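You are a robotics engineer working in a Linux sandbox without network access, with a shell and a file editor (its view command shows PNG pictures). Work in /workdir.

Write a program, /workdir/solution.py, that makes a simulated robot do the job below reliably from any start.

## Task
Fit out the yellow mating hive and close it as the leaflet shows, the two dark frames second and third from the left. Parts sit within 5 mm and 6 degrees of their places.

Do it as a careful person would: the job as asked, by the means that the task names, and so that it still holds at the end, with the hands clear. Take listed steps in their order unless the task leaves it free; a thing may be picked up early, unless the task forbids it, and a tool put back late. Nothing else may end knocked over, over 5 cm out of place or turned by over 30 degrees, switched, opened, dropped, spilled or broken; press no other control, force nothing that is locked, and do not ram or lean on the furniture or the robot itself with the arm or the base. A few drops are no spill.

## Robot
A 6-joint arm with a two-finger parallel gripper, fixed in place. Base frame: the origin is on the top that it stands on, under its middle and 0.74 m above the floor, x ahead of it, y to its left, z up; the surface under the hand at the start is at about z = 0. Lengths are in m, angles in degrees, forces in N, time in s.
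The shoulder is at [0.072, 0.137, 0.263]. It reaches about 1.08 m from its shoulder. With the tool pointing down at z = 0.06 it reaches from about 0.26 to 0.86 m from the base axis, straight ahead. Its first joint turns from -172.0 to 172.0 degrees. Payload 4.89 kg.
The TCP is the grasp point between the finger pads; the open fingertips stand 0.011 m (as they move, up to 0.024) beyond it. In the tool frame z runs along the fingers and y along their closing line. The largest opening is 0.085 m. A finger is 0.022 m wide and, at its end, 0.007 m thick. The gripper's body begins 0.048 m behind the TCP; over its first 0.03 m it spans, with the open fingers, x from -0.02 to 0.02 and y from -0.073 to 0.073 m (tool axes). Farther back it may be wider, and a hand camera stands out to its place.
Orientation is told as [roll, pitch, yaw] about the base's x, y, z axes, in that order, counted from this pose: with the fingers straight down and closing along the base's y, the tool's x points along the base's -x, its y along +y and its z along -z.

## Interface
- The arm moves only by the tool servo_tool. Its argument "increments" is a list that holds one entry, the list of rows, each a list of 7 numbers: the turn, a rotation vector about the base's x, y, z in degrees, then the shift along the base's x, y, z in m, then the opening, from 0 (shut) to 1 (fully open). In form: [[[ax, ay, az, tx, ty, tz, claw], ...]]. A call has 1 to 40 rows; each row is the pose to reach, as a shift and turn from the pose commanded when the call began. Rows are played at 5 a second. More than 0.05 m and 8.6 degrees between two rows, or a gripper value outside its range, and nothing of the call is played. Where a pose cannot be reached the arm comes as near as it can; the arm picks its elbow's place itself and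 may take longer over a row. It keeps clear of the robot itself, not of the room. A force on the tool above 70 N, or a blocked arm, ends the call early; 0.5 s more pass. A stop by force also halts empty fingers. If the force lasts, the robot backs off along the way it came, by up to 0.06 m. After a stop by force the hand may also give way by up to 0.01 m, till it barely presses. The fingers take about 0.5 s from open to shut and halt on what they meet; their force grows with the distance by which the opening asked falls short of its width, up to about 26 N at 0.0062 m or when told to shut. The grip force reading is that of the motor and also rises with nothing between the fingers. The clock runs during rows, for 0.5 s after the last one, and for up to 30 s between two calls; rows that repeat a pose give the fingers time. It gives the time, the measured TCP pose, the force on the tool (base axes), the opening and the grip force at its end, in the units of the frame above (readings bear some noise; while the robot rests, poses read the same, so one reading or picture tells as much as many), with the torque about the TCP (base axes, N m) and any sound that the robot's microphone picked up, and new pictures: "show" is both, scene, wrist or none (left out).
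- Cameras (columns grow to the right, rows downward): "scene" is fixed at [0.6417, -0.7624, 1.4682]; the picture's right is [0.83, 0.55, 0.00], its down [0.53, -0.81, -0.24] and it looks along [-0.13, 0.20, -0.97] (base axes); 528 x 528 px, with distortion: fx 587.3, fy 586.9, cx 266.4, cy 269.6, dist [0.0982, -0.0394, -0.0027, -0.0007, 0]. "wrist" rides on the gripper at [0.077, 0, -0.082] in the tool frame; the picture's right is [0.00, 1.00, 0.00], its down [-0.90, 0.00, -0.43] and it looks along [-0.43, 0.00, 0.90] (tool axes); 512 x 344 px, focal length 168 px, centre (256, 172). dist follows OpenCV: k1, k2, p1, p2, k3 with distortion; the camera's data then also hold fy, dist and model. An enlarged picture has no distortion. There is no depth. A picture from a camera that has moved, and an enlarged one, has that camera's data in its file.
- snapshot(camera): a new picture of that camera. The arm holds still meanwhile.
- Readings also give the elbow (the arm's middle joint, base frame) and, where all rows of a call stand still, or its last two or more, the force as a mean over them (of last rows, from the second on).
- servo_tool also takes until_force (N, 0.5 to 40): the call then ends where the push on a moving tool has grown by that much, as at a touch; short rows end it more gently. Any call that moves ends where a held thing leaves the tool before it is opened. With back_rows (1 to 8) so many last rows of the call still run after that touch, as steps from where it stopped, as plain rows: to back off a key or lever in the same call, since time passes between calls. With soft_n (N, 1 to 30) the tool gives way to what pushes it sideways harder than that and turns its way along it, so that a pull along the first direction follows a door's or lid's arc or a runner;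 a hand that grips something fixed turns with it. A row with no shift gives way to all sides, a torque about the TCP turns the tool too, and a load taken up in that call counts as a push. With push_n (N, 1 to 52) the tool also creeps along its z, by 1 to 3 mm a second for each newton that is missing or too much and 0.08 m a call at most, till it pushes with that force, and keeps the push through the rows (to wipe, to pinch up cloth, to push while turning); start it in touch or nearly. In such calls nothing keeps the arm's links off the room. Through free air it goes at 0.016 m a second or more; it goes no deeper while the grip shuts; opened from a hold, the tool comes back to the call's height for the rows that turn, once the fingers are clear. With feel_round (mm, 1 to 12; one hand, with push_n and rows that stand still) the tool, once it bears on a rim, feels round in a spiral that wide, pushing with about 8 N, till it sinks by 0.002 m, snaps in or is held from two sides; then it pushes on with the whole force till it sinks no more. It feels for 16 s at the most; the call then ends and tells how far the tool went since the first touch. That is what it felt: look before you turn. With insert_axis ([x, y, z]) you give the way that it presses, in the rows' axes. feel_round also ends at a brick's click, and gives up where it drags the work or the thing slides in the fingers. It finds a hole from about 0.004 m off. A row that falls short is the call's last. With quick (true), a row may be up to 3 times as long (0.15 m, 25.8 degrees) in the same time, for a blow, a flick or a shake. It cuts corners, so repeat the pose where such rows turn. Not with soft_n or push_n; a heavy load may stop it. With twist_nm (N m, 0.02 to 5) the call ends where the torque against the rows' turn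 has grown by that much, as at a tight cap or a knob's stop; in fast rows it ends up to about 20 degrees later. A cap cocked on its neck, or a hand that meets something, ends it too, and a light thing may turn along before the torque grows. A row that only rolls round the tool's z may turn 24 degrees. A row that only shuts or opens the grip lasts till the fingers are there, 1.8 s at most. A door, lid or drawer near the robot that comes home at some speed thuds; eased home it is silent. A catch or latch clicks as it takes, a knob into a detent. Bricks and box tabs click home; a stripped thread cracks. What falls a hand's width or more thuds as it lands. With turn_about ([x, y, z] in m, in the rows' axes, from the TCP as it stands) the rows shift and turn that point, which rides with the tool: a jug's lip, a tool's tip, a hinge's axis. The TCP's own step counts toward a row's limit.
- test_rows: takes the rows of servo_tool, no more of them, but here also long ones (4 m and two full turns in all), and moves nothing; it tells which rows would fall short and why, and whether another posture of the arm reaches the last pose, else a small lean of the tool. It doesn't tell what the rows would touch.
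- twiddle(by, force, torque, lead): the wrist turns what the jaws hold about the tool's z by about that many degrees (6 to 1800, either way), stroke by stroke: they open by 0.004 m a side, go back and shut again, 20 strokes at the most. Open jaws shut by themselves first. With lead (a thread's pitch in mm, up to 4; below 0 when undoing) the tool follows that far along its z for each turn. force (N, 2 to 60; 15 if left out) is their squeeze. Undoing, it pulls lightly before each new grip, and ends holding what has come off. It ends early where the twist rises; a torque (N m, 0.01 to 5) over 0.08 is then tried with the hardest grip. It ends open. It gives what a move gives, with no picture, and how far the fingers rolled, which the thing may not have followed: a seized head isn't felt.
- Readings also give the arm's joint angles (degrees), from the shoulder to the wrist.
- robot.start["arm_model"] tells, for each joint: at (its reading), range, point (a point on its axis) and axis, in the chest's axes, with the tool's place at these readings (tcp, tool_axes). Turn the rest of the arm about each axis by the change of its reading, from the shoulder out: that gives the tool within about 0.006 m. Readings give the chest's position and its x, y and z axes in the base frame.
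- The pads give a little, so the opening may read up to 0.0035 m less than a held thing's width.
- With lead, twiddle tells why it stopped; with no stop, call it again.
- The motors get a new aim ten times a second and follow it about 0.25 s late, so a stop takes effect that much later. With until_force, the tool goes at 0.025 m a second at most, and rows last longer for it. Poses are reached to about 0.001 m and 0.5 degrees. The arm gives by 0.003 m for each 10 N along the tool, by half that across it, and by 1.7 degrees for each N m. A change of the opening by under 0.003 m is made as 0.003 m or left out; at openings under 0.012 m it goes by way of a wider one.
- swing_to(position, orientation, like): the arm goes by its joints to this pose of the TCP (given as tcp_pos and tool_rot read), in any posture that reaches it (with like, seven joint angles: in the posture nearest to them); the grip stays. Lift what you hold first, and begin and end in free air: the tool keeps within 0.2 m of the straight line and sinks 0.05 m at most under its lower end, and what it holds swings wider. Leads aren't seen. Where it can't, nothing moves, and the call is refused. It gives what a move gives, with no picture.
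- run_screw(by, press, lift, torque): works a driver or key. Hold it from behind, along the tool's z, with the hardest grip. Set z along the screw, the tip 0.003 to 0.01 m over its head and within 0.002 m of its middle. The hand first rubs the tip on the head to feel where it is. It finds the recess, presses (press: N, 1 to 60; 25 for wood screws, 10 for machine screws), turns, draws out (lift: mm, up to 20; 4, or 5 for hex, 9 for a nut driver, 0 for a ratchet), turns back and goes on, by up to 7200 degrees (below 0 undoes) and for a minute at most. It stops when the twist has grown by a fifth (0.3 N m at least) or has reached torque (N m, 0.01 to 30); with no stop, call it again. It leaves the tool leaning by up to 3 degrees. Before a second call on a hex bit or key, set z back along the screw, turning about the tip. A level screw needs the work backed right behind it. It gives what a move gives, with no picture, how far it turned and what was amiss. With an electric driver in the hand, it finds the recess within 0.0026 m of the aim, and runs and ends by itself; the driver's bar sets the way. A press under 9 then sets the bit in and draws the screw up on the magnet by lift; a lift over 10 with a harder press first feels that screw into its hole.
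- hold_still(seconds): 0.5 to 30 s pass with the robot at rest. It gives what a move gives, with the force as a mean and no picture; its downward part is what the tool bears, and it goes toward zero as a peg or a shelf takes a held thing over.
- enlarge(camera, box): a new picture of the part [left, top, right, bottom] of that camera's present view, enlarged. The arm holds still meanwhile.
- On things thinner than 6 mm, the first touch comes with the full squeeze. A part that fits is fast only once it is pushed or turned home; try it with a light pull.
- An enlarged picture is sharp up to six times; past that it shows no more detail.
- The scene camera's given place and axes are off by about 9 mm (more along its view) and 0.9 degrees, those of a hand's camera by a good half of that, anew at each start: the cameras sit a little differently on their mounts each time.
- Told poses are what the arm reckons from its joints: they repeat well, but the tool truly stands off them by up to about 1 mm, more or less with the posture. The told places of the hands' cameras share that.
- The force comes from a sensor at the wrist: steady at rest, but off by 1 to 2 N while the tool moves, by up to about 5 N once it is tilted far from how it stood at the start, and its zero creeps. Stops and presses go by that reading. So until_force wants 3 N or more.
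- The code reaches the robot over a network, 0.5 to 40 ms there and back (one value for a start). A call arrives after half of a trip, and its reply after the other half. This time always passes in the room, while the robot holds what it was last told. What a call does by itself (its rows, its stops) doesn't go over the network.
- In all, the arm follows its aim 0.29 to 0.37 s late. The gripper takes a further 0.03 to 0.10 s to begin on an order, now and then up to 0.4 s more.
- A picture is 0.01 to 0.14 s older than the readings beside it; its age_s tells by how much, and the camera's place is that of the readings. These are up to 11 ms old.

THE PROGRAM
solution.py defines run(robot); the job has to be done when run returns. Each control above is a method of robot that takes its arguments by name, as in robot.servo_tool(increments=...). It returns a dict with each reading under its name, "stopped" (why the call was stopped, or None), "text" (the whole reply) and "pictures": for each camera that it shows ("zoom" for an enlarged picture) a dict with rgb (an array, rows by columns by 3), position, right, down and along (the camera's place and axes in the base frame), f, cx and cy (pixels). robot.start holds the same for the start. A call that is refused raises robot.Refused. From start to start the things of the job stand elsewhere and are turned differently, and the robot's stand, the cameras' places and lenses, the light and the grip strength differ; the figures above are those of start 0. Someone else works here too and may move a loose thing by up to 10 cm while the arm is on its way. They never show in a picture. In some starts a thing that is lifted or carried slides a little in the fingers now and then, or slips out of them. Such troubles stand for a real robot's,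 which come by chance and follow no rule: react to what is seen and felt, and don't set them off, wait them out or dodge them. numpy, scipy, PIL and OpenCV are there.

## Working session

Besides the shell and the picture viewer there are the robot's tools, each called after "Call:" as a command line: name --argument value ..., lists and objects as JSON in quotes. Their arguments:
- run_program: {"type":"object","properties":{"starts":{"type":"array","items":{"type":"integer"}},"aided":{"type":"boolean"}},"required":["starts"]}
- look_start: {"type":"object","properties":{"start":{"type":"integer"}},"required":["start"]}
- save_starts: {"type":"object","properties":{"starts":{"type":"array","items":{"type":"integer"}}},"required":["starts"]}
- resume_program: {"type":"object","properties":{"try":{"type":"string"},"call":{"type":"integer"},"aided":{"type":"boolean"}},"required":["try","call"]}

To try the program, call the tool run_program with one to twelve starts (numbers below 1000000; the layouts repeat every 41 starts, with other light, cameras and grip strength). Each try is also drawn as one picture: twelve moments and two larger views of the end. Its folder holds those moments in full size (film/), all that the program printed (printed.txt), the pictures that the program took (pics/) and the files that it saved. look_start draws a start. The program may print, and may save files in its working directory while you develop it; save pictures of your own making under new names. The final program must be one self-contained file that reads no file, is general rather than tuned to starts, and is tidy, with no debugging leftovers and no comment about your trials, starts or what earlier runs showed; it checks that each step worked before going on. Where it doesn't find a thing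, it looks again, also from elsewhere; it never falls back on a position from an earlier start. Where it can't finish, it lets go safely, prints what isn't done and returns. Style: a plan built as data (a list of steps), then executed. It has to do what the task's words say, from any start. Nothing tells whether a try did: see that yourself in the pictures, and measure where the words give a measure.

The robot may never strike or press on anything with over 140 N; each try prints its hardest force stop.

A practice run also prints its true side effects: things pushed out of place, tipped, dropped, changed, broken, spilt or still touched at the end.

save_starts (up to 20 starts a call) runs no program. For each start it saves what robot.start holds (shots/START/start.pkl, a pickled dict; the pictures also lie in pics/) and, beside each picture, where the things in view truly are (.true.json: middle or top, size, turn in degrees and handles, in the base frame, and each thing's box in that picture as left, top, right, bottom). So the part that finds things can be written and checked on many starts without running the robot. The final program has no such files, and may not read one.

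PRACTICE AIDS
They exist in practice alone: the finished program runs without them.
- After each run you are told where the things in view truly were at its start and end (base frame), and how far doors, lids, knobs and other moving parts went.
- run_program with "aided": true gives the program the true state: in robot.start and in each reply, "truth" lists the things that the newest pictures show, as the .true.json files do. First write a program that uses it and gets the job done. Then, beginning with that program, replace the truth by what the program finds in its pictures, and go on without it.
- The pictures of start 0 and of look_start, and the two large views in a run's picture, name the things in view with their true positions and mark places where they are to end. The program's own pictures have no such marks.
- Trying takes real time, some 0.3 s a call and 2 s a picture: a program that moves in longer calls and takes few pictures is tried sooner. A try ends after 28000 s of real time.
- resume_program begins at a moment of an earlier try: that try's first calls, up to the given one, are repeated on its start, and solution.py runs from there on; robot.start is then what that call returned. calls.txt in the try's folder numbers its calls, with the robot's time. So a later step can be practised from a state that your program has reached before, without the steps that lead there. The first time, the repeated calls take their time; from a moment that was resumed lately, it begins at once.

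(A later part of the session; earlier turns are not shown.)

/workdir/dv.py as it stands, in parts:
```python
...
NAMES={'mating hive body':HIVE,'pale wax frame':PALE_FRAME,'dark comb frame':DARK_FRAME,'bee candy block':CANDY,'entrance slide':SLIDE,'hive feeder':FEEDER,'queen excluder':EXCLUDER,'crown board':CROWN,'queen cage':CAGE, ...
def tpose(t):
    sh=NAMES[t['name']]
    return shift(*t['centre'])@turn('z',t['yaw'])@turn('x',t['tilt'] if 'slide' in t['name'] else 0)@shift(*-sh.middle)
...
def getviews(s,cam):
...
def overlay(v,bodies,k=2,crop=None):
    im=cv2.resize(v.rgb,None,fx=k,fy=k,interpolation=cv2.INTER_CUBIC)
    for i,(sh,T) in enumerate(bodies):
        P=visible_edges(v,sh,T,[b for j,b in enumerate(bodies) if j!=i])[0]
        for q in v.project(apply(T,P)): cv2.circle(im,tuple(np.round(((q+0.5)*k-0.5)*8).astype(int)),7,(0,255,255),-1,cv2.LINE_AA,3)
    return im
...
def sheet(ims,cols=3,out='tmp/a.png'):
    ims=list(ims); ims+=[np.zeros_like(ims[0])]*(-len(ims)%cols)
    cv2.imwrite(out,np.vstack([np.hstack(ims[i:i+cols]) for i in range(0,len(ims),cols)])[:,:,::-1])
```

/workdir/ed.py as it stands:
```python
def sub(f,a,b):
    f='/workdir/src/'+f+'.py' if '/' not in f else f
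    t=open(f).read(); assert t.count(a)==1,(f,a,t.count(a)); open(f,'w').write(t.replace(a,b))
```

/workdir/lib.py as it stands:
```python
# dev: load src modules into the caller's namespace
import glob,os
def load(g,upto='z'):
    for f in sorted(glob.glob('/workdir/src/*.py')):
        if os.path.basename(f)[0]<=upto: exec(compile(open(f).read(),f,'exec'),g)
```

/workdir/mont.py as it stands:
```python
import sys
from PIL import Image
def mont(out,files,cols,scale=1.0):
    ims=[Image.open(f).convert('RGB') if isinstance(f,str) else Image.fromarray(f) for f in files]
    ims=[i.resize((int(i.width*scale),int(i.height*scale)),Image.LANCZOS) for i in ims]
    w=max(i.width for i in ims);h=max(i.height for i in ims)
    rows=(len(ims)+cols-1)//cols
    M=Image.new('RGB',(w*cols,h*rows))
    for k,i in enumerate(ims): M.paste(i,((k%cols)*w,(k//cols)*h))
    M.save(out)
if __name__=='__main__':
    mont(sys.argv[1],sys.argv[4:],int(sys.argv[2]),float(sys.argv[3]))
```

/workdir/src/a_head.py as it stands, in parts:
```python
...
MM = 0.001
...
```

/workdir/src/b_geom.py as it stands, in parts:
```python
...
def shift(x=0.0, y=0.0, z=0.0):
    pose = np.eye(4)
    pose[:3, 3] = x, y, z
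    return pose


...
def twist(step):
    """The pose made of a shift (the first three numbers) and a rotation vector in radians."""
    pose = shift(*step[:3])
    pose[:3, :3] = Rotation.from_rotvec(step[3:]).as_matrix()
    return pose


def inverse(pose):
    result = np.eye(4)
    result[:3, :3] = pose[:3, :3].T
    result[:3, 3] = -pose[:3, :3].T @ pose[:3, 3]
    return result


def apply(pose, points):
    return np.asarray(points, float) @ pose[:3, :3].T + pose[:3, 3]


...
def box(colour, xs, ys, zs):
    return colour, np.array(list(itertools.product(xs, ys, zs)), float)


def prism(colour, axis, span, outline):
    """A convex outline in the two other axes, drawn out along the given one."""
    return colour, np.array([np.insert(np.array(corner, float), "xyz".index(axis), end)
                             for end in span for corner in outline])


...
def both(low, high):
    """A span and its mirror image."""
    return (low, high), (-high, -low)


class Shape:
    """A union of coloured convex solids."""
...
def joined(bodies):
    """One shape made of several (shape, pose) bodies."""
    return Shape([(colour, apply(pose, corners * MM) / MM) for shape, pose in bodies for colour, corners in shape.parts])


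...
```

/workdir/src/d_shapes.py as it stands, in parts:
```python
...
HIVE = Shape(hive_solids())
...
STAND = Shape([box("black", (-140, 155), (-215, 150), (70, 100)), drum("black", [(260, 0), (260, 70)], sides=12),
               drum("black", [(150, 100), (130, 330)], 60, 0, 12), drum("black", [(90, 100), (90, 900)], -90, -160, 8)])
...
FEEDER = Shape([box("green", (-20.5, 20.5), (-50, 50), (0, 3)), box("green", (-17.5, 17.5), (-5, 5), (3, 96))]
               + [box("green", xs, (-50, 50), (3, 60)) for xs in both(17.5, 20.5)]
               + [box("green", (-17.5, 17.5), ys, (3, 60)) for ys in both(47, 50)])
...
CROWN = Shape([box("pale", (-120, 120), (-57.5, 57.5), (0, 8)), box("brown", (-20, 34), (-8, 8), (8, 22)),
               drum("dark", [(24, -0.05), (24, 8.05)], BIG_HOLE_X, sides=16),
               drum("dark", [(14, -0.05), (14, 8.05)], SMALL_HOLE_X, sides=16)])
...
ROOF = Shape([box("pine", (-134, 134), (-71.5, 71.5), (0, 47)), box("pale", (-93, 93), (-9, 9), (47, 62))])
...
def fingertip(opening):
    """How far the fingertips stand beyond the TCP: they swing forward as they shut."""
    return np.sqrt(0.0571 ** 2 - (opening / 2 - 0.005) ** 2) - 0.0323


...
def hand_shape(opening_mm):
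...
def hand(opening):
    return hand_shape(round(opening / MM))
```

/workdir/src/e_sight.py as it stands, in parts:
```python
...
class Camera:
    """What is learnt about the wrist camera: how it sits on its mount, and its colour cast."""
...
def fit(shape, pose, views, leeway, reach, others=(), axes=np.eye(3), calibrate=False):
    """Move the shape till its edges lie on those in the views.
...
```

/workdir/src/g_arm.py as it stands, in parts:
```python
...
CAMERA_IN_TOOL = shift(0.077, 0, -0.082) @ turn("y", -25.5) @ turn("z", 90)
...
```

```bash
cd /workdir; cat src/m_leaflet.py src/z_main.py; cat exp/log.py; cat dv.py; cat build.py ed.py lg.sh ev.sh vw.py resume.py
```

```text
# ---------------------------------------------------------------- the leaflet, which stands in the shoulder's sweep

def arm_room(bench, pose):
    """The clearance of a leaflet in this pose from the shoulder and upper arm, as they reach for the parts."""
    parts = [thing.middle - HUB for thing in bench.things if thing.pose is not None and thing.kind.grips and thing is not bench.leaflet]
    leftmost = max(heading(part) - np.degrees(np.arcsin(SIDE_STEP / np.hypot(*part[:2]))) for part in parts)
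    wire = apply(pose, SHEET.wire)
    sweep = min(capsule_gap(wire, *limbs([base, 0, 90, 90, 90, 0])[0]) for base in range(-60, 61, 4))
    reach = min(capsule_gap(wire, *limbs([leftmost + 2, lift, 30, 90, 90, 0])[1]) for lift in (50, 65, 80))
    return min(sweep, reach + 0.008)


def carry_leaflet(bench, target):
    """Lift the leaflet a little by its top edge and stand it at the target."""
    arm, leaflet = bench.arm, bench.leaflet
    room = Room(bench.bodies(leaflet))
    usable = [grip for grip in leaflet.kind.grips
              if within_reach(bench, Room(bench.bodies()), backed_off(leaflet.pose @ grip.pose)[::4])
              and within_reach(bench, room, [target @ grip.pose, leaflet.pose @ grip.pose])]
    if not usable:
        raise Trouble("the leaflet is out of reach")
    grip = min(usable, key=lambda grip: slant_cost(leaflet.pose @ grip.pose) + abs(joints_for(leaflet.pose @ grip.pose)[5]) / 300)
    arm.opening = 0.04
    go_to(bench, backed_off(leaflet.pose @ grip.pose)[-1])
    arm.move(leaflet.pose @ grip.pose, 0.022, until_force=TOUCH)
    arm.set_fingers(0)
    if holds(bench, grip.width):
        grip = grip._replace(pose=inverse(leaflet.pose) @ arm.pose)
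        arm.move(shift(z=0.005) @ arm.pose, 0.02)
        arm.move(shift(z=0.005) @ target @ grip.pose, 0.02, until_force=TOUCH + 1)
        arm.move(shift(z=-0.005) @ arm.pose, 0.01)
        leaflet.pose = arm.pose @ inverse(grip.pose)
    arm.set_fingers(0.04)
    back_away(bench)
    locate(bench, leaflet)


def make_room(bench):
    """Stand the leaflet back as little as lets the arm pass."""
    leaflet = bench.leaflet
    if leaflet.pose is None or arm_room(bench, leaflet.pose) > 0.012:
        return
    locate(bench, leaflet)
    bench.leaflet_home = leaflet.pose
    room = Room(bench.bodies(leaflet))
    for _ in range(3):
        if arm_room(bench, leaflet.pose) > 0.004 or not bench.same_side(Room(bench.bodies()), [60]):
            return
        options = [(0.2 * np.hypot(x, y) - yaw / 5000, bench.leaflet_home @ shift(x, y) @ turn("z", yaw))
                   for x in np.arange(0, 0.13, 0.01) for y in np.arange(-0.03, 0.041, 0.01) for yaw in range(-28, 1, 4)]
        options = sorted(((cost - min(arm_room(bench, pose), 0.012) * 3, pose) for cost, pose in options), key=lambda option: option[0])
        least = min(0.008, room.gap_to(LEAFLET, leaflet.pose, table=False))
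        carry_leaflet(bench, next((pose for _, pose in options if room.gap_to(LEAFLET, pose, table=False) >= least), leaflet.pose))


def restore_leaflet(bench):
    for _ in range(3):
        if bench.leaflet_home is None:
            return
        distance, angle = bench.leaflet.error(bench.leaflet_home)
        if distance < 0.025 and angle < 12:
            return
        locate(bench, bench.leaflet)
        carry_leaflet(bench, bench.leaflet_home)


def stand_clear(bench):
    bench.arm.opening = FULL_OPENING
    bench.travel(np.array([bench.arm.joints[0], 0, 80, 80, 90, bench.arm.joints[5]]))


# ---------------------------------------------------------------- the plan

def hang(name, notch):
    return install, name, "hive", at(notch, 0, RIM_Z - KINDS[name].shape.solids[0][:, 2].min() / MM), [(0, 0, 100)]


# Each step: what it does, the function, and its arguments. A part's place is given in the frame of the
# thing that takes it, with the way there.
PLAN = [
    ("find the hive and its parts", survey),
    ("make room for the arm", make_room),
    ("take stock", take_stock),
    ("put the entrance slide in its guides", install, "entrance slide", "hive", at(ENTRANCE_X, -63.6, FLOOR_Z),
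     [(0, -10, 48), (0, -0.4, 42)]),
    ("stand the feeder at the right end", install, "feeder", "hive", at(FEEDER_X, 0, FLOOR_Z), [(0, 0, 118)]),
    ("put a candy block in the feeder's front half", install, "candy block", "hive", at(FEEDER_X, -26, FLOOR_Z + 4), [(0, 0, 115)]),
    ("put a candy block in the feeder's back half", install, "candy block", "hive", at(FEEDER_X, 26, FLOOR_Z + 4), [(0, 0, 115)]),
    ("hang the excluder beside the feeder", *hang("excluder", EXCLUDER_NOTCH)),
    ("hang a dark frame second from the left", *hang("dark frame", NOTCHES[1])),
    ("hang a dark frame third from the left", *hang("dark frame", NOTCHES[2])),
    ("hang a pale frame first from the left", *hang("pale frame", NOTCHES[0])),
    ("hang a pale frame fourth from the left", *hang("pale frame", NOTCHES[3])),
    ("hang a pale frame fifth from the left", *hang("pale frame", NOTCHES[4])),
    ("lay the crown board on, its big hole over the feeder", install, "crown board", "hive", at(0, 0, LEDGE_Z + 0.7), [(0, 0, 25)]),
    ("put the cork in the big hole", install, "cork", "crown board", at(BIG_HOLE_X, 0, 2), [(0, 0, 18)]),
    ("hang the queen cage in the small hole", install, "queen cage", "crown board", at(SMALL_HOLE_X, 0, -36), [(0, 0, 54)]),
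    ("put the roof on", install, "roof", "hive", at(0, 0, 95), [(0, 0, 55)]),
]
TIDY_UP = [
    ("put the leaflet back", restore_leaflet),
    ("take the hand clear", stand_clear),
]


def execute(bench, steps):
    """Take the steps in their order, up to one that fails."""
    for number, (_, action, *arguments) in enumerate(steps):
        try:
            action(bench, *arguments)
        except (Trouble, bench.robot.Refused) as trouble:
            print(f"Stopped: {trouble}. Not done: {'; '.join(step[0] for step in steps[number:])}.")
            return False
    return True


def run(robot):
    bench = Bench(robot)
    done = execute(bench, PLAN)
    if execute(bench, TIDY_UP) and done:
        print("The hive is fitted out and closed.")
# ---- dev tail: logging
import pickle as _pk, time as _tm, traceback as _tb
_KN={'mating hive body':'hive','pale wax frame':'pale frame','dark comb frame':'dark frame','bee candy block':'candy block','entrance slide':'entrance slide','hive feeder':'feeder','queen excluder':'excluder','crown board':'crown board','queen cage':'queen cage','feed hole cork':'cork','hive roof':'roof','mating hive leaflet':'leaflet'}
class _D: n=0; t=0.0; truth={}; views=[]; states=[]; t0=_tm.time(); f=None; bench=None; gains=None; resume=None; stop=None; last=None; cap=1700
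def _log(*a):
    print('%4d %5.0f %5.0f'%(_D.n,_D.t,_tm.time()-_D.t0),*a,file=_D.f,flush=True)
def _f(a,k=1,p=1): return '['+' '.join(('%.'+str(p)+'f')%(x*k) for x in np.ravel(a))+']'
def _note_truth(r):
    new={}
    for t in r.get('truth') or []:
        if t['name'] in _KN and 'centre' in t: new.setdefault(_KN[t['name']],[]).append(t)
    if r.get('pictures') or _D.n==0:
        for n,ts in new.items():
            old=[o for o in _D.truth.get(n,[]) if all(np.linalg.norm(np.subtract(o['centre'],t['centre']))>0.01 for t in ts)]
            for t in ts:
                t['n']=_D.n; b=_D.bench
                if b and _D.truth.get(n) and not (b.load and b.load.name==n):
                    o=min(_D.truth[n],key=lambda o:np.linalg.norm(np.subtract(o['centre'],t['centre']))); d=np.subtract(t['centre'],o['centre'])
                    if np.linalg.norm(d)>0.004 and _D.last!=n: _log(' MOVED',n,_f(d,1e3,0),'yaw',o.get('yaw'),t.get('yaw'),'tilt',t.get('tilt'),'since',o['n'])
            _D.truth[n]=(ts+old)[:KINDS[n].count+(KINDS[n].count>1)]
def _err(thing,pose=None):
    pose=thing.pose if pose is None else pose
    ts=_D.truth.get(thing.name)
    if not ts or pose is None: return ''
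    m=apply(pose,thing.shape.middle); t=min(ts,key=lambda t:np.linalg.norm(m-t['centre']))
    per=360/thing.kind.turns
    dy=(heading(pose[:3,0])-t.get('yaw',np.nan)+per/2)%per-per/2
    return 'err%s%s dyaw %.1f tilt %.1f/%.1f'%('' if t['n']>=_D.n-1 else '(old)',_f(m-t['centre'],1e3),dy if thing.kind.turns<3 else 0,angle_between(pose[:3,2],(0,0,1)),t.get('tilt',np.nan))
class _Robot:
    def __init__(s,r): s.r=r; s.start=r.start; s.Refused=r.Refused; _note_truth(r.start)
    def __getattr__(s,name):
        def call(**k):
            _D.n+=1
            if _tm.time()-_D.t0>_D.cap: raise RuntimeError('dev time cap')
            r=getattr(s.r,name)(**k); _D.t=r.get('time',_D.t); _note_truth(r)
            if name=='servo_tool':
                rows=np.array(k['increments'][0]); g={a:b for a,b in k.items() if a!='increments'}
                odd=[l for l in r['text'].split('\n') if not l.startswith('stopped') and any(w in l.lower() for w in ('sound','heard','leant','short','left the','slid','thud','click'))]
                _log('   servo',len(rows),_f(rows[-1,3:6],1e3,0),g or '','z %.1f'%(r['tcp_pos'][2]*1e3),'F',_f(r['ft_force']),'w %.1f g %.0f'%(r['grip_width']*1e3,r['grasp_force']),'STOP '+str(r['stopped']) if r.get('stopped') else '',*odd)
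            return r
        return call
def _wrap(name,after=None,before=None,owner=None):
    old=getattr(owner,name) if owner else globals()[name]
    def new(*a,**k):
        if before: before(*a,**k)
        t=_tm.time(); r=old(*a,**k)
        if after: after(r,_tm.time()-t,*a,**k)
        return r
    if owner: setattr(owner,name,new)
    else: globals()[name]=new
def _state(b):
    return dict(n=_D.n,things=[(t.name,t.pose,t.seat) for t in b.things],corr=b.camera.correction.copy(),gains=_D.gains,home=b.leaflet_home,opening=b.arm.opening,
                load=b.things.index(b.load) if b.load else None,load_pose=b.load_pose,load_width=b.load_width,tool=b.arm.pose,joints=b.arm.joints,width=b.arm.width,focal=b.camera.focal)
def _pic(v,dt,b,*a,**k):
    v.id=len(_D.views)
    _D.views.append(dict(png=cv2.imencode('.png',v.rgb)[1],f=v.focal,centre=v.centre,mount=v.mount,state=_state(b),truth={n:list(t) for n,t in _D.truth.items()}))
    _log('  pic',v.id,'zoom %.1f'%(v.focal/b.camera.focal),'eye',_f(v.mount[:3,3],1e3,0))
_wrap('picture',_pic,owner=Bench)
_wrap('make_palette',lambda r,dt,g:setattr(_D,'gains',g))
_Q=[]
_wrap('judge',lambda r,dt,*a,**k:_Q.append(r.quality))
_wrap('recognise',lambda r,dt,b,t,views,*a,**k:_log(' recognise',t.name,[v.id for v in views],r,'q',_f(_Q[:1]+sorted(_Q[1:])[::-1][:3],1,2),_f(t.middle,1e3,0) if t.pose is not None else None,_err(t),'%.0fs'%dt),lambda *a,**k:_Q.clear())
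_F=[]
_wrap('fit',lambda r,dt,*a,**k:_F.append(r.quality))
_wrap('study_load',lambda r,dt,b,views:_log(' load',b.load.name,[v.id for v in views],'q',_f(_F[:1]+sorted(_F[1:])[::-1][:1],1,2),'moved',_f(apply(b.load_pose,b.load.shape.middle)-apply(_D.lp,b.load.shape.middle),1e3),_f(rotation_between(_D.lp,b.load_pose)),_err(b.load,b.arm.pose@b.load_pose)),lambda b,v:(_F.clear(),setattr(_D,'lp',b.load_pose)))
_wrap('calibrate',lambda r,dt,b,v:_log(' calibrate',_f(b.camera.correction[:3],1e3),_f(np.degrees(b.camera.correction[3:]),1,2),_err(b.hive)))
def _tr(r,dt,b,t,spot):
    c,tr=r; sl=lambda T:angle_between(T[:3,2],(0,0,-1))
    _log(' transfer',c.name,'to',tr.spot.base and tr.spot.base.name,'final' if tr.spot.way is spot.way else 'REST','cost %.1f lean %d,%d width %.1f open %.1f rise %d drop %d'%(tr.cost,sl(c.pose@tr.grip.pose),sl(tr.spot.poses()[-1]@tr.grip.pose),tr.grip.width*1e3,tr.opening*1e3,tr.rise*1e3,tr.drop*1e3),'grip',_f(tr.grip.pose[:3,3],1e3),'%.0fs'%dt)
_wrap('next_transfer',_tr)
_wrap('take',None,lambda b,t,*a:setattr(_D,'last',t.name))
for _n in ('take','set_down','line_up','let_go','recover','locate','carry_leaflet'):
    _wrap(_n,None,lambda b,*a,_n=_n,**k:_log(' >',_n,getattr(a[0],'name','') if a else ''))
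_wrap('sits_well',lambda r,dt,b,t,spot:_log(' sits_well',t.name,r,'q',_f(_Q[-1:],1,2),'off',_f(t.error(spot.poses()[-1])[0],1e3),'%.1f'%t.error(spot.poses()[-1])[1],_err(t)))
_ti=Trouble.__init__
Trouble.__init__=lambda s,*a:(_ti(s,*a),_log(' TROUBLE',*a) if 'does not stay' not in a[0] else None)[0]
def run(robot):
    _D.f=open('log.txt','w'); robot=_Robot(robot); first=0
    if _D.resume:
        S=_pk.loads(_D.resume); robot.start=dict(robot.start,pictures=dict(wrist=dict(rgb=np.zeros((344,512,3)),f=S['focal']))); _D.n=S['n']; first=S['step']
    b=_D.bench=Bench(robot)
    if _D.resume:
        for t,(n,p,s) in zip(b.things,S['things']): t.pose,t.seat=p,s
        b.hive.looks=joined([(HIVE,np.eye(4))]+[(t.shape,t.seat) for t in b.things if t.seat is not None])
        b.camera.correction=S['corr']; b.camera.palette=make_palette(S['gains']); b.leaflet_home=S['home']; b.arm.opening=S['opening']
    def marked(i,st):
        def act(b,*a):
            if _D.stop is not None and i>=_D.stop and i<len(PLAN): raise Trouble('dev stop')
            _D.states.append(dict(_state(b),step=i)); _log('STEP',i,st[0]); globals()[st[1].__name__](b,*a)
        return (st[0],act,*st[2:])
    try:
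        done=execute(b,[marked(i,s) for i,s in enumerate(PLAN)][first:])
        if execute(b,[marked(i+len(PLAN),s) for i,s in enumerate(TIDY_UP)]) and done: print('ALL DONE')
    except Exception: print(_tb.format_exc()[-900:])
    finally:
        _pk.dump((_D.views,_D.states),open('log.pkl','wb')); print('calls',_D.n,'pics',len(_D.views),'robot s %.0f real s %.0f'%(_D.t,_tm.time()-_D.t0))
# dev helpers on top of src
import lib,pickle,glob,json,time,sys; lib.load(globals())
from mont import mont
np.set_printoptions(precision=3,suppress=True,linewidth=160)
NAMES={'mating hive body':HIVE,'pale wax frame':PALE_FRAME,'dark comb frame':DARK_FRAME,'bee candy block':CANDY,'entrance slide':SLIDE,'hive feeder':FEEDER,'queen excluder':EXCLUDER,'crown board':CROWN,'queen cage':CAGE,'feed hole cork':CORK,'hive roof':ROOF,'mating hive leaflet':LEAFLET}
def tpose(t):
    sh=NAMES[t['name']]
    return shift(*t['centre'])@turn('z',t['yaw'])@turn('x',t['tilt'] if 'slide' in t['name'] else 0)@shift(*-sh.middle)
def tool(l):
    T=shift(*l['tcp']); T[:3,:3]=Rotation.from_euler('xyz',l['rot'],degrees=True).as_matrix()@np.diag([-1.,1,-1]); return T
def getviews(s,cam):
    L=pickle.load(open(f'runs/007_start{s}/log.pkl','rb'))
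    V=[]
    for l in L[2:]:
        v=View(l['pic'],cam,[(hand(l['width']),tool(l))]); v.tag=l['tag']; v.truth=l['truth']; V.append(v)
    cam.balance(V[:3])
    tr=[t for t in L[0]['truth'] if t['name'] in NAMES]
    for l in L[1:]:
        for n in NAMES:
            a=[t for t in l['truth'] if t['name']==n]
            if len(a)>sum(t['name']==n for t in tr): tr=[t for t in tr if t['name']!=n]+a
    return V,tr
def overlay(v,bodies,k=2,crop=None):
    im=cv2.resize(v.rgb,None,fx=k,fy=k,interpolation=cv2.INTER_CUBIC)
    for i,(sh,T) in enumerate(bodies):
        P=visible_edges(v,sh,T,[b for j,b in enumerate(bodies) if j!=i])[0]
        for q in v.project(apply(T,P)): cv2.circle(im,tuple(np.round(((q+0.5)*k-0.5)*8).astype(int)),7,(0,255,255),-1,cv2.LINE_AA,3)
    return im
def labels(v,bodies,st=2):
    U,W=np.meshgrid(np.arange(0,v.size[0],st),np.arange(0,v.size[1],st)); px=np.column_stack([U.ravel(),W.ravel()])
    rays=unit(np.column_stack([(px-v.centre)/v.focal,np.ones(len(px))]))@v.pose[:3,:3].T; o=v.pose[:3,3]
    best=np.full(len(px),np.inf); lab=np.full(len(px),-1); who=np.full(len(px),-1); up=np.zeros(len(px))
    for i,(sh,T) in enumerate(list(bodies)+v.foreground):
        near=np.where(np.linalg.norm(np.cross(rays,apply(T,sh.middle)-o),axis=1)<sh.radius)[0]
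        for a in range(0,len(near),5000):
            n=near[a:a+5000]; r,f=sh.cast(apply(inverse(T),o),rays[n]@T[:3,:3]); ok=r<best[n]
            best[n[ok]]=r[ok]; lab[n[ok]]=sh.colours[f[ok]]; who[n[ok]]=i; up[n[ok]]=sh.planes[f[ok],:3]@T[2,:3]
    G=o+rays*(-o[2]/np.minimum(rays[:,2],-1e-6))[:,None]
    return lab.reshape(U.shape),who.reshape(U.shape),up.reshape(U.shape),G.reshape(*U.shape,3),v.rgb[::st,::st]
import re
def survey(s,run='011'):
    L,tr=pickle.load(open(f'runs/{run}_start{s}/log.pkl','rb')); cam=Camera(L[0]["pic"])
    V=[View(l['pic'],cam,[(hand(0.085),l['tool']),(STAND,np.eye(4)),(UPPER_LIMB,arm_frames(l['q'])[1])]) for l in L]; cam.balance(V)
    return V,[t for t in tr if t['name'] in NAMES],L
KN={'mating hive body':'hive','pale wax frame':'pale frame','dark comb frame':'dark frame','bee candy block':'candy block','entrance slide':'entrance slide','hive feeder':'feeder','queen excluder':'excluder','crown board':'crown board','queen cage':'queen cage','feed hole cork':'cork','hive roof':'roof','mating hive leaflet':'leaflet'}
def truth_bench(s):
    st=pickle.load(open(f'shots/{s}/start.pkl','rb'))
    class Rb: start=st
    b=Bench(Rb()); T=json.load(open(glob.glob(f'shots/{s}/pics/*scene.true.json')[0])); T=T if isinstance(T,list) else T['things']
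    for t in T:
        if t['name'] in KN:
            th=[x for x in b.things if x.name==KN[t['name']] and x.pose is None][0]; th.pose=tpose(t)
    ex=b.first('excluder').pose; b.first('frame rack').pose=shift(*ex[:2,3])@turn('z',heading(ex[:3,0]))@shift(0.0225)
    # board: guess from the parts that stand on it
    on=[x.middle[:2] for x in b.things if x.name in('feeder','candy block','queen cage','crown board')]
    a=45 if s not in(0,8) else 0
    b.first('parts board').pose=shift(*(np.mean(on,0)+[0.02,0]))@turn('z',a); b.first('parts board').shape=Shape([box("dark", (-149, 149), (-159.6, 159.6), (0, 8))])
    return b
_runs={}
def runlog(run):
    if run not in _runs: _runs[run]=pickle.load(open(f'runs/{run}/log.pkl','rb'))
    return _runs[run]
def bench_of(S):
    class Rb: start=dict(pictures=dict(wrist=dict(rgb=np.zeros((344,512,3)),f=S['focal'])),grip_width=S['width'],tcp_pos=[0,0,0],tool_rot=[0,0,0],**{'joint angles':np.insert(S['joints'],2,0)})
    b=Bench(Rb()); b.arm.pose=S['tool']; b.arm.opening=S['opening']
    for n,p,s in S['things']:
        t=[t for t in b.things if t.name==n and not hasattr(t,'_set')][0]; t._set=1; t.pose,t.seat=p,s
    b.hive.looks=joined([(HIVE,np.eye(4))]+[(t.shape,t.seat) for t in b.things if t.seat is not None])
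    b.camera.correction=S['corr'].copy()
    if S['gains'] is not None: b.camera.palette=make_palette(S['gains'])
    b.load=None if S['load'] is None else b.things[S['load']]; b.load_pose,b.load_width=S['load_pose'],S['load_width']; b.leaflet_home=S['home']
    return b
def replay(run,ids):
    """bench at the last of these pictures, and the views"""
    L=runlog(run)[0]; b=bench_of(L[ids[-1]]['state']); V=[]
    for i in ids:
        l=L[i]; S=l['state']; fg=[(hand(S['opening'] if S['load'] is None else max(S['width'],0)),S['tool'])]
        if S['load'] is not None: fg.append((KINDS[S['things'][S['load']][0]].shape,S['tool']@S['load_pose']))
        m=l['mount']; v=View(dict(rgb=cv2.imdecode(l['png'],1),f=l['f'],cx=l['centre'][0]+.5,cy=l['centre'][1]+.5,position=m[:3,3],right=m[:3,0],down=m[:3,1],along=m[:3,2]),b.camera,fg+[(STAND,np.eye(4)),(UPPER_LIMB,arm_frames(S['joints'])[1])])
        v.truth=l['truth']; v.id=i; V.append(v)
    return b,V
def sheet(ims,cols=3,out='tmp/a.png'):
    ims=list(ims); ims+=[np.zeros_like(ims[0])]*(-len(ims)%cols)
    cv2.imwrite(out,np.vstack([np.hstack(ims[i:i+cols]) for i in range(0,len(ims),cols)])[:,:,::-1])
# build.py [tail.py ...]: src modules (+ dev tails) -> solution.py
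import glob,sys
txt=''.join(open(f).read() for f in sorted(glob.glob('/workdir/src/*.py')))
for f in sys.argv[1:]: txt+='\n\n'+open(f).read()
open('/workdir/solution.py','w').write(txt); compile(txt,'solution.py','exec'); print(txt.count('\n'),'lines')
def sub(f,a,b):
    f='/workdir/src/'+f+'.py' if '/' not in f else f
    t=open(f).read(); assert t.count(a)==1,(f,a,t.count(a)); open(f,'w').write(t.replace(a,b))
# lg.sh RUN FROMSTEP TOSTEP : condensed log
awk -v a=$2 -v b=$3 '/ STEP /{s=$5} s>=a && s<=b' runs/$1/log.txt | grep -v -e '  pic ' -e ' > ' | grep -v -E 'servo [0-9]+ \[[^]]*\]  z [0-9.]+ F \[[^]]*\] w [0-9.]+ g 0 $' | sed -e 's/STOP stopped in row \([0-9]*\): the force on the tool changed.*got/TOUCH\1/' -e "s/{'until_force': \([0-9.]*\)}/u\1/" -e 's/  */ /g' | cut -c1-190
# ev.sh RUN...: the events of runs
for r in "$@"; do echo "== $r"; grep -E 'MOVED|TROUBLE|heard|leant|short|False|REST|left the|STOP [^s]|above 70|blocked' runs/$r/log.txt | sed -e 's/  */ /g' -e 's/STOP stopped in row \([0-9]*\): the force on the tool changed.*got/TOUCH\1/' -e 's/; the commanded pose is now the measured one//'| cut -c1-170 | head -${N:-14}; grep -E ' load ' runs/$r/log.txt | awk '{for(i=1;i<=NF;i++) if($i=="moved"){x=$(i+1);sub(/\[/,"",x);z=$(i+3);sub(/\]/,"",z); if(x*x+z*z>9) print}}' | sed 's/  */ /g' | cut -c1-170; done
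# vw.py RUN id id ... : contact sheet of logged pictures (id with 'o' suffix: overlay of believed poses)
from dv import *
ims=[]
for a in sys.argv[2:]:
    b,V=replay(sys.argv[1],[int(a.rstrip('o'))]); v=V[0]
    im=v.rgb.copy()
    if a.endswith('o'):
        B=b.bodies()+([(b.load.shape,b.arm.pose@b.load_pose)] if b.load else []); im=cv2.resize(overlay(v,B,2),tuple(v.size),interpolation=cv2.INTER_AREA)
    im=cv2.resize(im,(512,344)); cv2.putText(im,a,(4,16),0,0.55,(255,0,255),2); ims.append(im)
sheet(ims,3 if len(ims)!=4 else 2)
# resume.py RUN STEP [STOP]: build solution.py that goes on from that step of that run
import sys,pickle,os
run,step=sys.argv[1],int(sys.argv[2])
S=[s for s in pickle.load(open(f'runs/{run}/log.pkl','rb'))[1] if s['step']==step][0]
open('tmp/res.py','w').write('_D.resume=%r\n_D.stop=%s\n'%(pickle.dumps(S,2),sys.argv[3] if len(sys.argv)>3 else None))
os.system('python build.py exp/log.py tmp/res.py'); print('call',S['n'])
```

View /workdir/tmp/a.png

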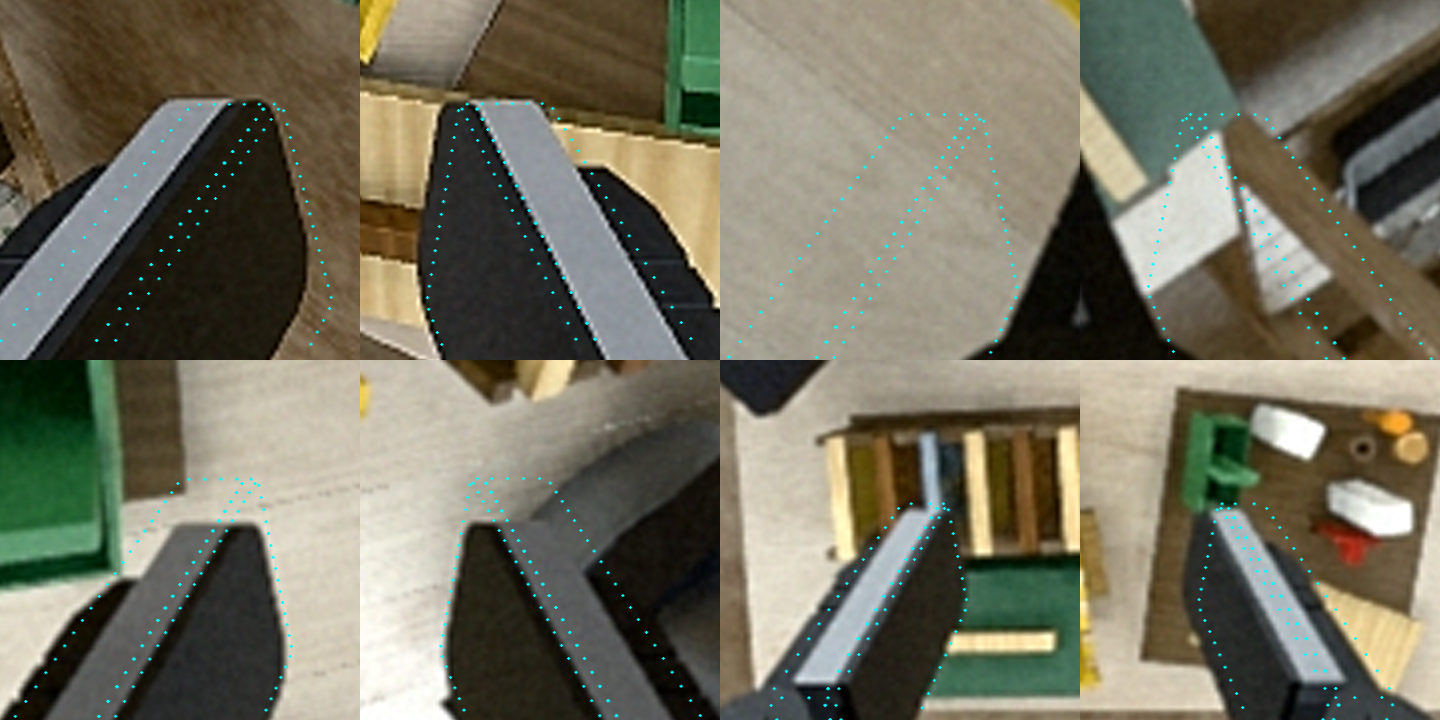

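View /workdir/start0/pics/000_scene.png

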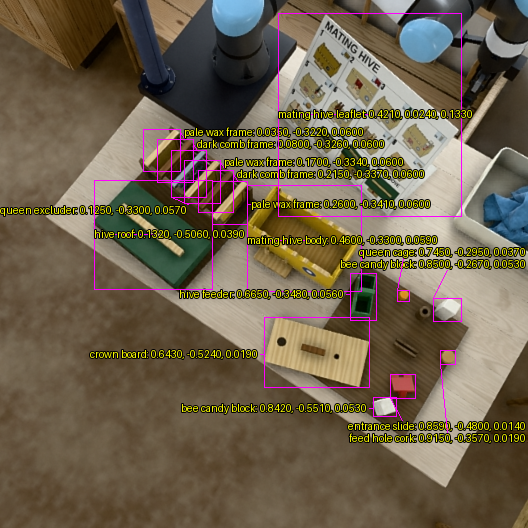

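```bash
cd /workdir; ls -t *.py | head -5; cat t12.py; nproc; free -g; ls shots/0 shots/0/pics; ls runs/015_start0 runs/015_start0/film
```

```text
solution.py
t12.py
dv.py
vw.py
ed.py
# t12.py RUN [name]: true against false match quality over the logged recognise calls
from dv import *
run=sys.argv[1]; RN={v:k for k,v in KN.items()}; res={}
for l in open(f'runs/{run}/log.txt'):
    m=re.search(r'recognise (.*?) (\[.*?\])',l)
    if not m or m[1] not in RN or (len(sys.argv)>2 and m[1] not in sys.argv[2:]): continue
    ids=eval(m[2])
    if not ids or len(ids)>5 or ids[0]>97: continue
    b,V=replay(run,ids); ts=[t for t in b.things if t.name==m[1] and t.pose is not None]
    pos=np.array(eval(re.search(r'\] (\[[-\d ]*\]) err',l)[1].replace(' ',',')))*1e-3
    if not ts: continue
    t=min(ts,key=lambda t:np.linalg.norm(t.middle-pos))
    if np.linalg.norm(t.middle-pos)>0.02: continue
    q=judge(b,t,t.pose,V,0.005)
    G=search(t.looks,t.kind.attitudes,V,t.middle,0.13,t.kind.floor,4)+[t.pose@turn('z',180)]*(t.kind.turns==1)
    F=[judge(b,t,g,V,np.clip(t.shape.radius/8,0.006,0.02)) for g in G]
    t.pose=q.pose
    f=max([x.quality for x in F if t.error(x.pose)[0]>0.005 or t.error(x.pose)[1]>10]+[0])
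    res.setdefault(m[1],[]).append('%.2f/%.2f'%(q.quality,f))
for k,v in res.items(): print(k,*v)
2
               total        used        free      shared  buff/cache   available
Mem:               3           0           3           0           0           3
Swap:              0           0           0
shots/0:
pics
start.pkl

shots/0/pics:
000_scene.json
000_scene.png
000_scene.true.json
000_wrist.json
000_wrist.png
000_wrist.true.json
runs/015_start0:
calls.txt
film
film.png
log.pkl
log.txt
pics
printed.txt
solution.py

runs/015_start0/film:
00_0s.png
01_19s.png
02_74s.png
03_94s.png
04_130s.png
05_163s.png
06_213s.png
07_253s.png
08_326s.png
09_385s.png
10_490s.png
11_546s.png
```

```bash
cd /workdir; cat > t13.py <<'E'
# pad geometry against truth-calibrated cameras
from dv import *
import copy
half,tip=42.65,fingertip(0.0853)/MM
def pad(sign,rub=1.25,th=7.5):
    return [box("blue",(-11,11),(sign*(half+rub),sign*(half+th)),(tip-37.5,tip)),box("black",(-11,11),(sign*half,sign*(half+rub)),(tip-37.5,tip))]
out=[]
for s in (0,1,3,5,7,11,15,18,22,25):
    L=pickle.load(open(f'runs/007_start{s}/log.pkl','rb'))
    cam=Camera(L[2]['pic']); V,tr=getviews(s,cam)
    if s==0: print([(v.tag,round(v.focal)) for v in V],[round(l['width'],4) for l in L[2:]])
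    B=[(NAMES[t['name']],tpose(t)) for t in tr]
    fix=[b for b in B if b[0] in (HIVE,CROWN,ROOF,FEEDER)]
    asm=joined(fix); oth=[b for b in B if b[0] not in (HIVE,CROWN,ROOF,FEEDER)]
    c0=cam.certainty.copy()
    for reach in (0.008,0.002):
        cam.certainty=c0*0.3; keep=cam.correction.copy()
        for sh,T in fix:
            m=fit(sh,T,V,(.2,.2,.2,.1,.1,.2),reach,[b for b in B if b[0] is not sh],calibrate=True)
    print(s,cam.correction[:3]*1e3,np.degrees(cam.correction[3:]),flush=True)
    out.append((s,cam.correction.copy()))
pickle.dump(out,open('tmp/corr007.pkl','wb'))
E
time python t13.py
```

```text
[('first', 168), ('first', 168), ('first', 168), ('hive', 368), ('hive', 368), ('hive', 368), ('hive', 368), ('parts', 168), ('parts', 336), ('parts', 168), ('parts', 336), ('parts', 168), ('parts', 336), ('slide', 1013), ('slide', 1013), ('rack', 285), ('rack', 285)] [0.0853, 0.0853, 0.0853, 0.0853, 0.0853, 0.0853, 0.0853, 0.0853, 0.0853, 0.0853, 0.0853, 0.0853, 0.0853, 0.0853, 0.0853, 0.0853, 0.0853]
0 [9.918 1.649 5.393] [-0.204 -0.284  0.161]
1 [-3.266 -2.288  1.711] [-0.249 -0.494  0.632]
3 [-0.039  4.35  -2.021] [ 0.079 -0.084 -0.33 ]
5 [-6.121  2.291 -5.822] [ 0.208 -0.079 -0.169]Traceback (most recent call last):
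  File "/workdir/t13.py", line 9, in <module>
    L=pickle.load(open(f'runs/007_start{s}/log.pkl','rb'))
                  ~~~~^^^^^^^^^^^^^^^^^^^^^^^^^^^^^^^^^^^
FileNotFoundError: [Errno 2] No such file or directory: 'runs/007_start7/log.pkl'

real	0m17.464s
user	0m28.557s
sys	0m0.330s
```

```bash
cd /workdir; ls runs/007*/log.pkl; sed -i 's/for s in (0,1,3,5,7,11,15,18,22,25):/for s in sorted(int(f.split("start")[1].split("\/")[0]) for f in glob.glob("runs\/007_*\/log.pkl")):/' t13.py
python - <<'E'
t=open('/workdir/t13.py').read()
t=t.replace("""    print(s,cam.correction""","""    W=[v for v in V if v.focal<170]; bl=copy.copy(W[0]); bl.rgb=np.median([v.rgb for v in W],axis=0); bl.blurs={}; T0=bl.foreground[0][1]; bl.foreground=[(STAND,np.eye(4))]
    r=[]
    for sign in (-1,1):
        m=fit(Shape(pad(sign)),T0,[bl],(0.01,3,3,.01,.01,.01),0.003,axes=T0[:3,:3]); r+=[*(inverse(T0)@m.pose)[1:3,3]*1e3,m.quality]
    ims.append(overlay(bl.__class__ and (setattr(bl,'rgb',bl.rgb.astype(np.uint8)) or bl),[(Shape(pad(-1)+pad(1)),T0)],4)[600:1040,600:1450])
    print(s,np.array(r),cam.correction""").replace("out=[]","out=[];ims=[]")+"sheet(ims[:6],2)\n"
open('/workdir/t13.py','w').write(t)
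E
time python t13.py
```

```text
runs/007_start0/log.pkl
runs/007_start1/log.pkl
runs/007_start11/log.pkl
runs/007_start15/log.pkl
runs/007_start18/log.pkl
runs/007_start22/log.pkl
runs/007_start25/log.pkl
runs/007_start3/log.pkl
runs/007_start5/log.pkl
runs/007_start9/log.pkl
[('first', 168), ('first', 168), ('first', 168), ('hive', 368), ('hive', 368), ('hive', 368), ('hive', 368), ('parts', 168), ('parts', 336), ('parts', 168), ('parts', 336), ('parts', 168), ('parts', 336), ('slide', 1013), ('slide', 1013), ('rack', 285), ('rack', 285)] [0.0853, 0.0853, 0.0853, 0.0853, 0.0853, 0.0853, 0.0853, 0.0853, 0.0853, 0.0853, 0.0853, 0.0853, 0.0853, 0.0853, 0.0853, 0.0853, 0.0853]
0 [-0.416  0.481  0.452 -0.73   0.543  0.419] [9.918 1.649 5.393] [-0.204 -0.284  0.161]
1 [ 1.047 -0.284  0.499  0.313 -0.268  0.473] [-3.266 -2.288  1.711] [-0.249 -0.494  0.632]
3 [0.997 0.341 0.384 0.173 0.252 0.319] [-0.039  4.35  -2.021] [ 0.079 -0.084 -0.33 ]
5 [0.579 0.255 0.483 0.154 1.397 0.442] [-6.121  2.291 -5.822] [ 0.208 -0.079 -0.169]
9 [-0.206  0.637  0.419 -0.421  0.421  0.331] [ 2.496 -3.776 -1.408] [ 0.321 -0.042 -0.102]
11 [-0.511  1.015  0.461 -0.588  1.11   0.465] [-3.953 -3.593 -0.25 ] [-0.422 -0.028 -0.001]
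15 [-0.153  1.169  0.383  0.364  1.194  0.332] [ 2.71  -4.054  7.865] [-0.209 -0.043  0.012]
18 [-0.617  1.323  0.445  0.051  1.348  0.398] [ 2.505  1.659 -3.759] [-0.11   0.474 -0.031]
22 [-0.482 -0.105  0.467 -0.279  1.338  0.468] [ -8.568  -4.904 -10.881] [ 0.191 -0.038  0.341]
25 [-0.239 -0.469  0.431 -0.867 -0.073  0.363] [ -1.962   1.485 -11.082] [ 0.293 -0.338 -0.138]
real	0m43.592s
user	1m12.007s
sys	0m0.414s
```

View /workdir/tmp/a.png

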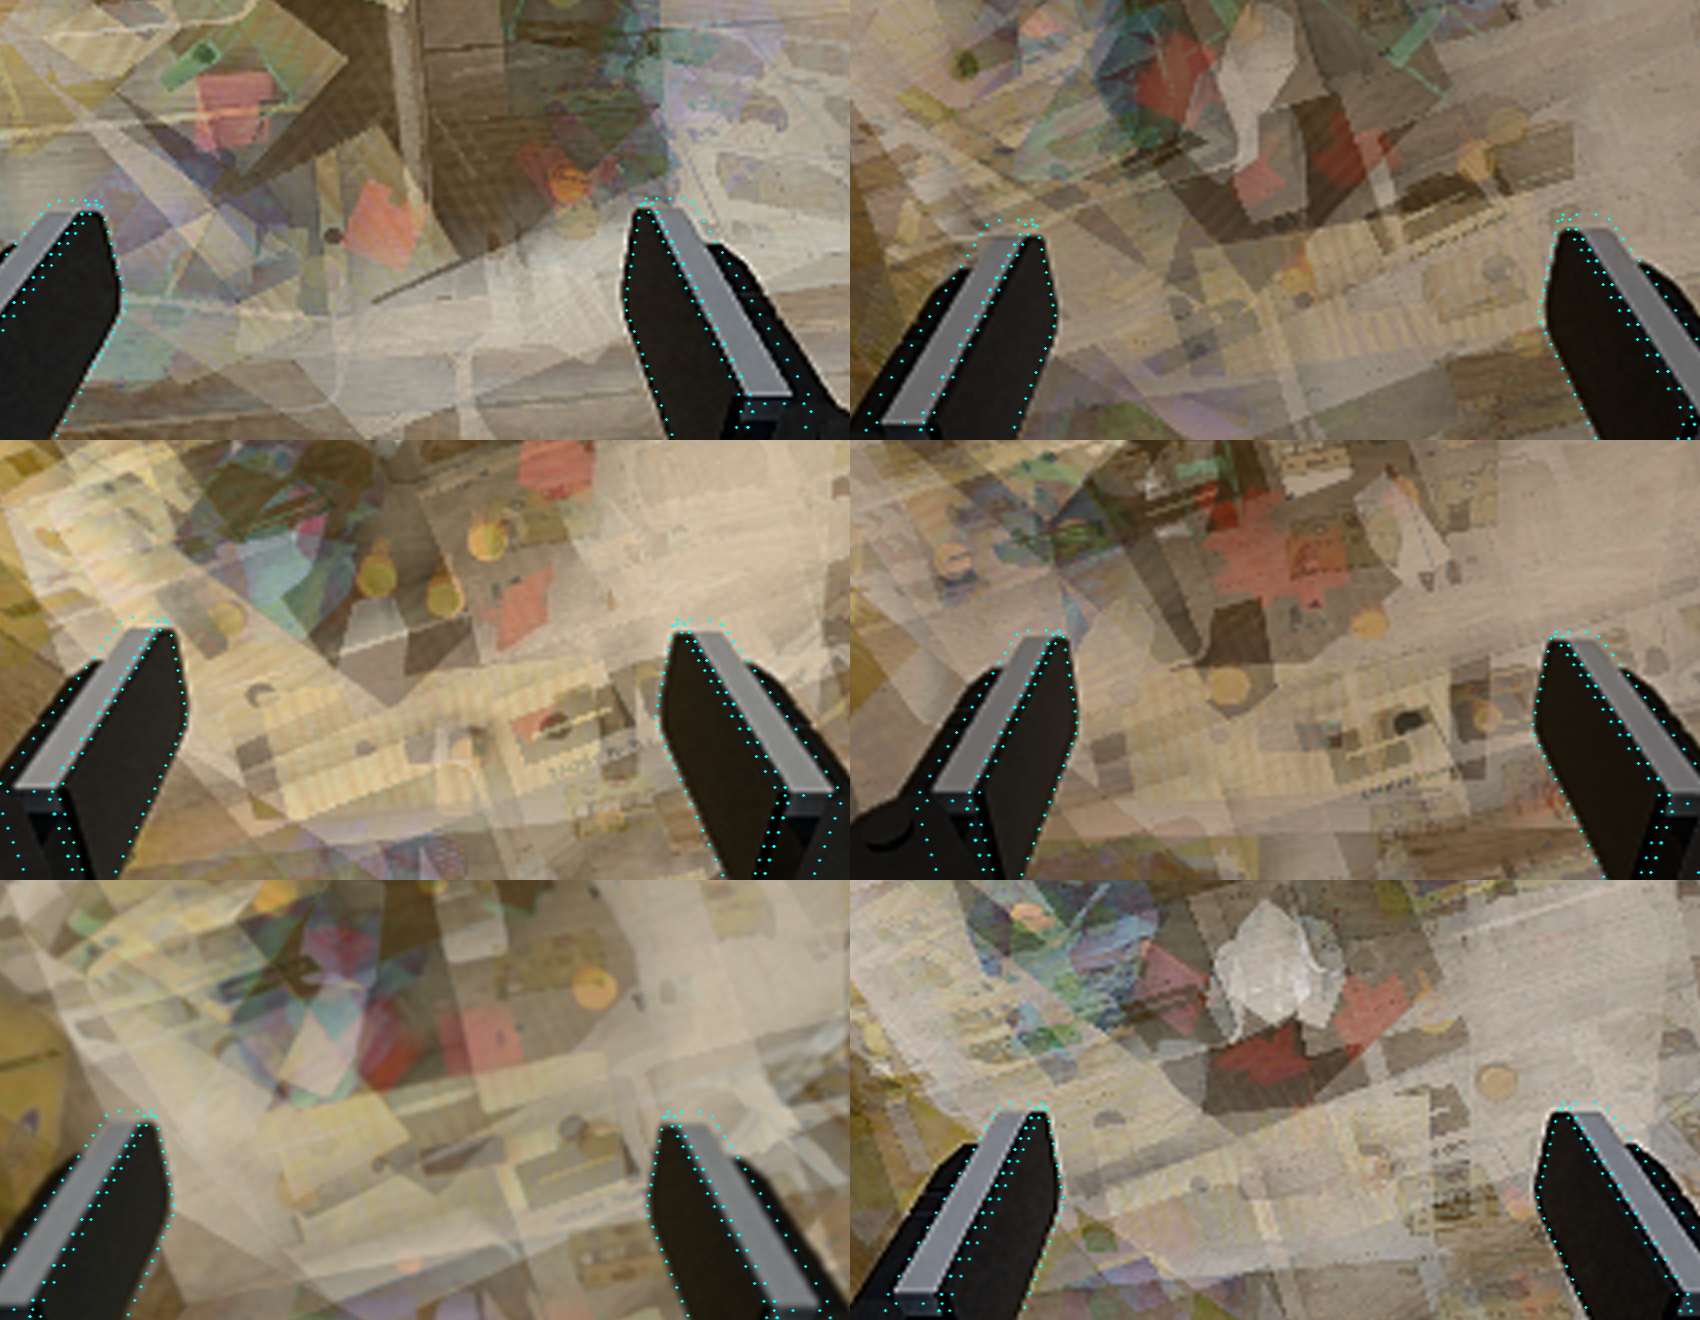

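```bash
cd /workdir; python - <<'E'
from ed import sub
sub('d_shapes','''def hand(opening):
    return hand_shape(round(opening / MM))
''','''def hand(opening):
    return hand_shape(round(opening / MM))


PAD_FACE = [(-11, -26.9), (11, -26.9), (11, 8.6), (9, 10.6), (-9, 10.6), (-11, 8.6)]
OPEN_PADS = Shape([prism(colour, "y", ys, PAD_FACE) for colour, span in (("black", (42.65, 43.9)), ("blue", (43.9, 50.1)))
                   for ys in both(*span)])
''')
E
cat > t14.py <<'E'
from dv import *
import copy
C=dict(pickle.load(open('tmp/corr007.pkl','rb')))
def at_pt(c,p): return apply(twist(c),p)
tipc=apply(inverse(CAMERA_IN_TOOL),(0,0,0.01)); low=apply(inverse(CAMERA_IN_TOOL),(0,0,0.12)); far=np.array([0,0.05,0.3])
for s in C:
    L=pickle.load(open(f'runs/007_start{s}/log.pkl','rb'))
    cam=Camera(L[2]['pic']); V,tr=getviews(s,cam); c0=cam.certainty.copy()
    W=[v for v in V if v.focal<170]; bl=copy.copy(W[0]); bl.rgb=np.median([v.rgb for v in W],axis=0); bl.blurs={}; T0=bl.foreground[0][1]; bl.foreground=[(STAND,np.eye(4))]
    H=[tpose(t) for t in tr if NAMES[t['name']] is HIVE][0]; HV=[v for v in V if v.tag in('hive','first')]
    res=[]
    for pads in (0,1):
        cam.correction=np.zeros(6); cam.certainty=c0.copy(); q=0
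        if pads: q=fit(OPEN_PADS,T0,[bl],[0.05]*6,0.008,calibrate=True).quality; p0=(at_pt(cam.correction,tipc)-at_pt(C[s],tipc))*1e3
        m=fit(HIVE,shift(.003,-.002)@H,HV,(10,10,.05,.05,.05,4),0.01,calibrate=True)
        res+=[(at_pt(cam.correction,p)-at_pt(C[s],p))*1e3 for p in (tipc,low)]+[(m.pose-H)[:2,3]*1e3]
    print(s,'%.2f'%q,np.round(p0,1),'|',*[np.round(r,1) for r in res[:3]],'|',*[np.round(r,1) for r in res[3:]],flush=True)
E
time python t14.py
```

```text
0 0.50 [ 0.7 -0.3 -1.1] | [-0.1 -0.4  1.2] [-0.1 -0.3  1.2] [1.2 1.1] | [ 0.6 -0.1  0. ] [ 0.3 -0.1 -0. ] [1.1 1.1]
1 0.56 [-0.8 -0.8 -0.5] | [ 0.3 -0.4  1.3] [ 0.3 -0.4  1.3] [0.1 1.9] | [-0.6 -0.6  0.3] [-0.3 -0.5  0.3] [0.2 2. ]
3 0.42 [-0.6 -0.4 -1. ] | [ 0.  -0.1  0.8] [ 0.1 -0.2  0.8] [-1.   0.3] | [-0.5 -0.4 -0.2] [-0.2 -0.3 -0.2] [-1.   0.3]
5 0.50 [-0.3 -0.1 -0.4] | [ 0.3 -0.2  0.9] [ 0.2 -0.2  0.9] [-0.5 -0.7] | [-0.3 -0.3  0.3] [-0.1 -0.2  0.3] [-0.6 -0.7]
9 0.41 [ 0.3 -0.2 -0.7] | [ 0.2 -0.3  1.2] [ 0.1 -0.4  1.1] [-0.8  0. ] | [ 0.2 -0.2  0.3] [ 0.1 -0.3  0.2] [-0.8 -0. ]
11 0.54 [ 0.6  0.1 -1.2] | [-0.2 -0.2  0.9] [-0.2 -0.3  0.9] [0.7 1. ] | [ 0.5  0.2 -0.2] [ 0.2 -0.  -0.3] [0.7 1. ]
15 0.40 [-0.1  0.4 -0.7] | [-0.1 -0.1  1.3] [ 0.1 -0.2  1.2] [-0.2  0.1] | [-0.1  0.4  0.1] [ 0.1  0.1 -0. ] [-0.1  0. ]
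18 0.46 [ 0.3  0.7 -0.5] | [-0.4 -0.5  0.9] [-0.2 -0.4  1. ] [0.8 1. ] | [0.2 0.4 0.2] [0.1 0.2 0.1] [0.9 1. ]
22 0.47 [-0.1 -0.7  3.1] | [ 0.3 -0.1  0.5] [ 0.1 -0.2  0.5] [ 0.7 -0.6] | [ 0.2 -0.6  1.7] [-0.  -0.4  1.7] [ 0.6 -0.5]
25 0.44 [ 0.4 -1.6  2.6] | [ 0.1 -0.6  1. ] [ 0.2 -0.5  1.1] [0.7 0.9] | [ 0.4 -1.3  1.7] [ 0.3 -1.   1.9] [0.7 0.9]
real	0m20.954s
user	0m39.851s
sys	0m0.176s
```

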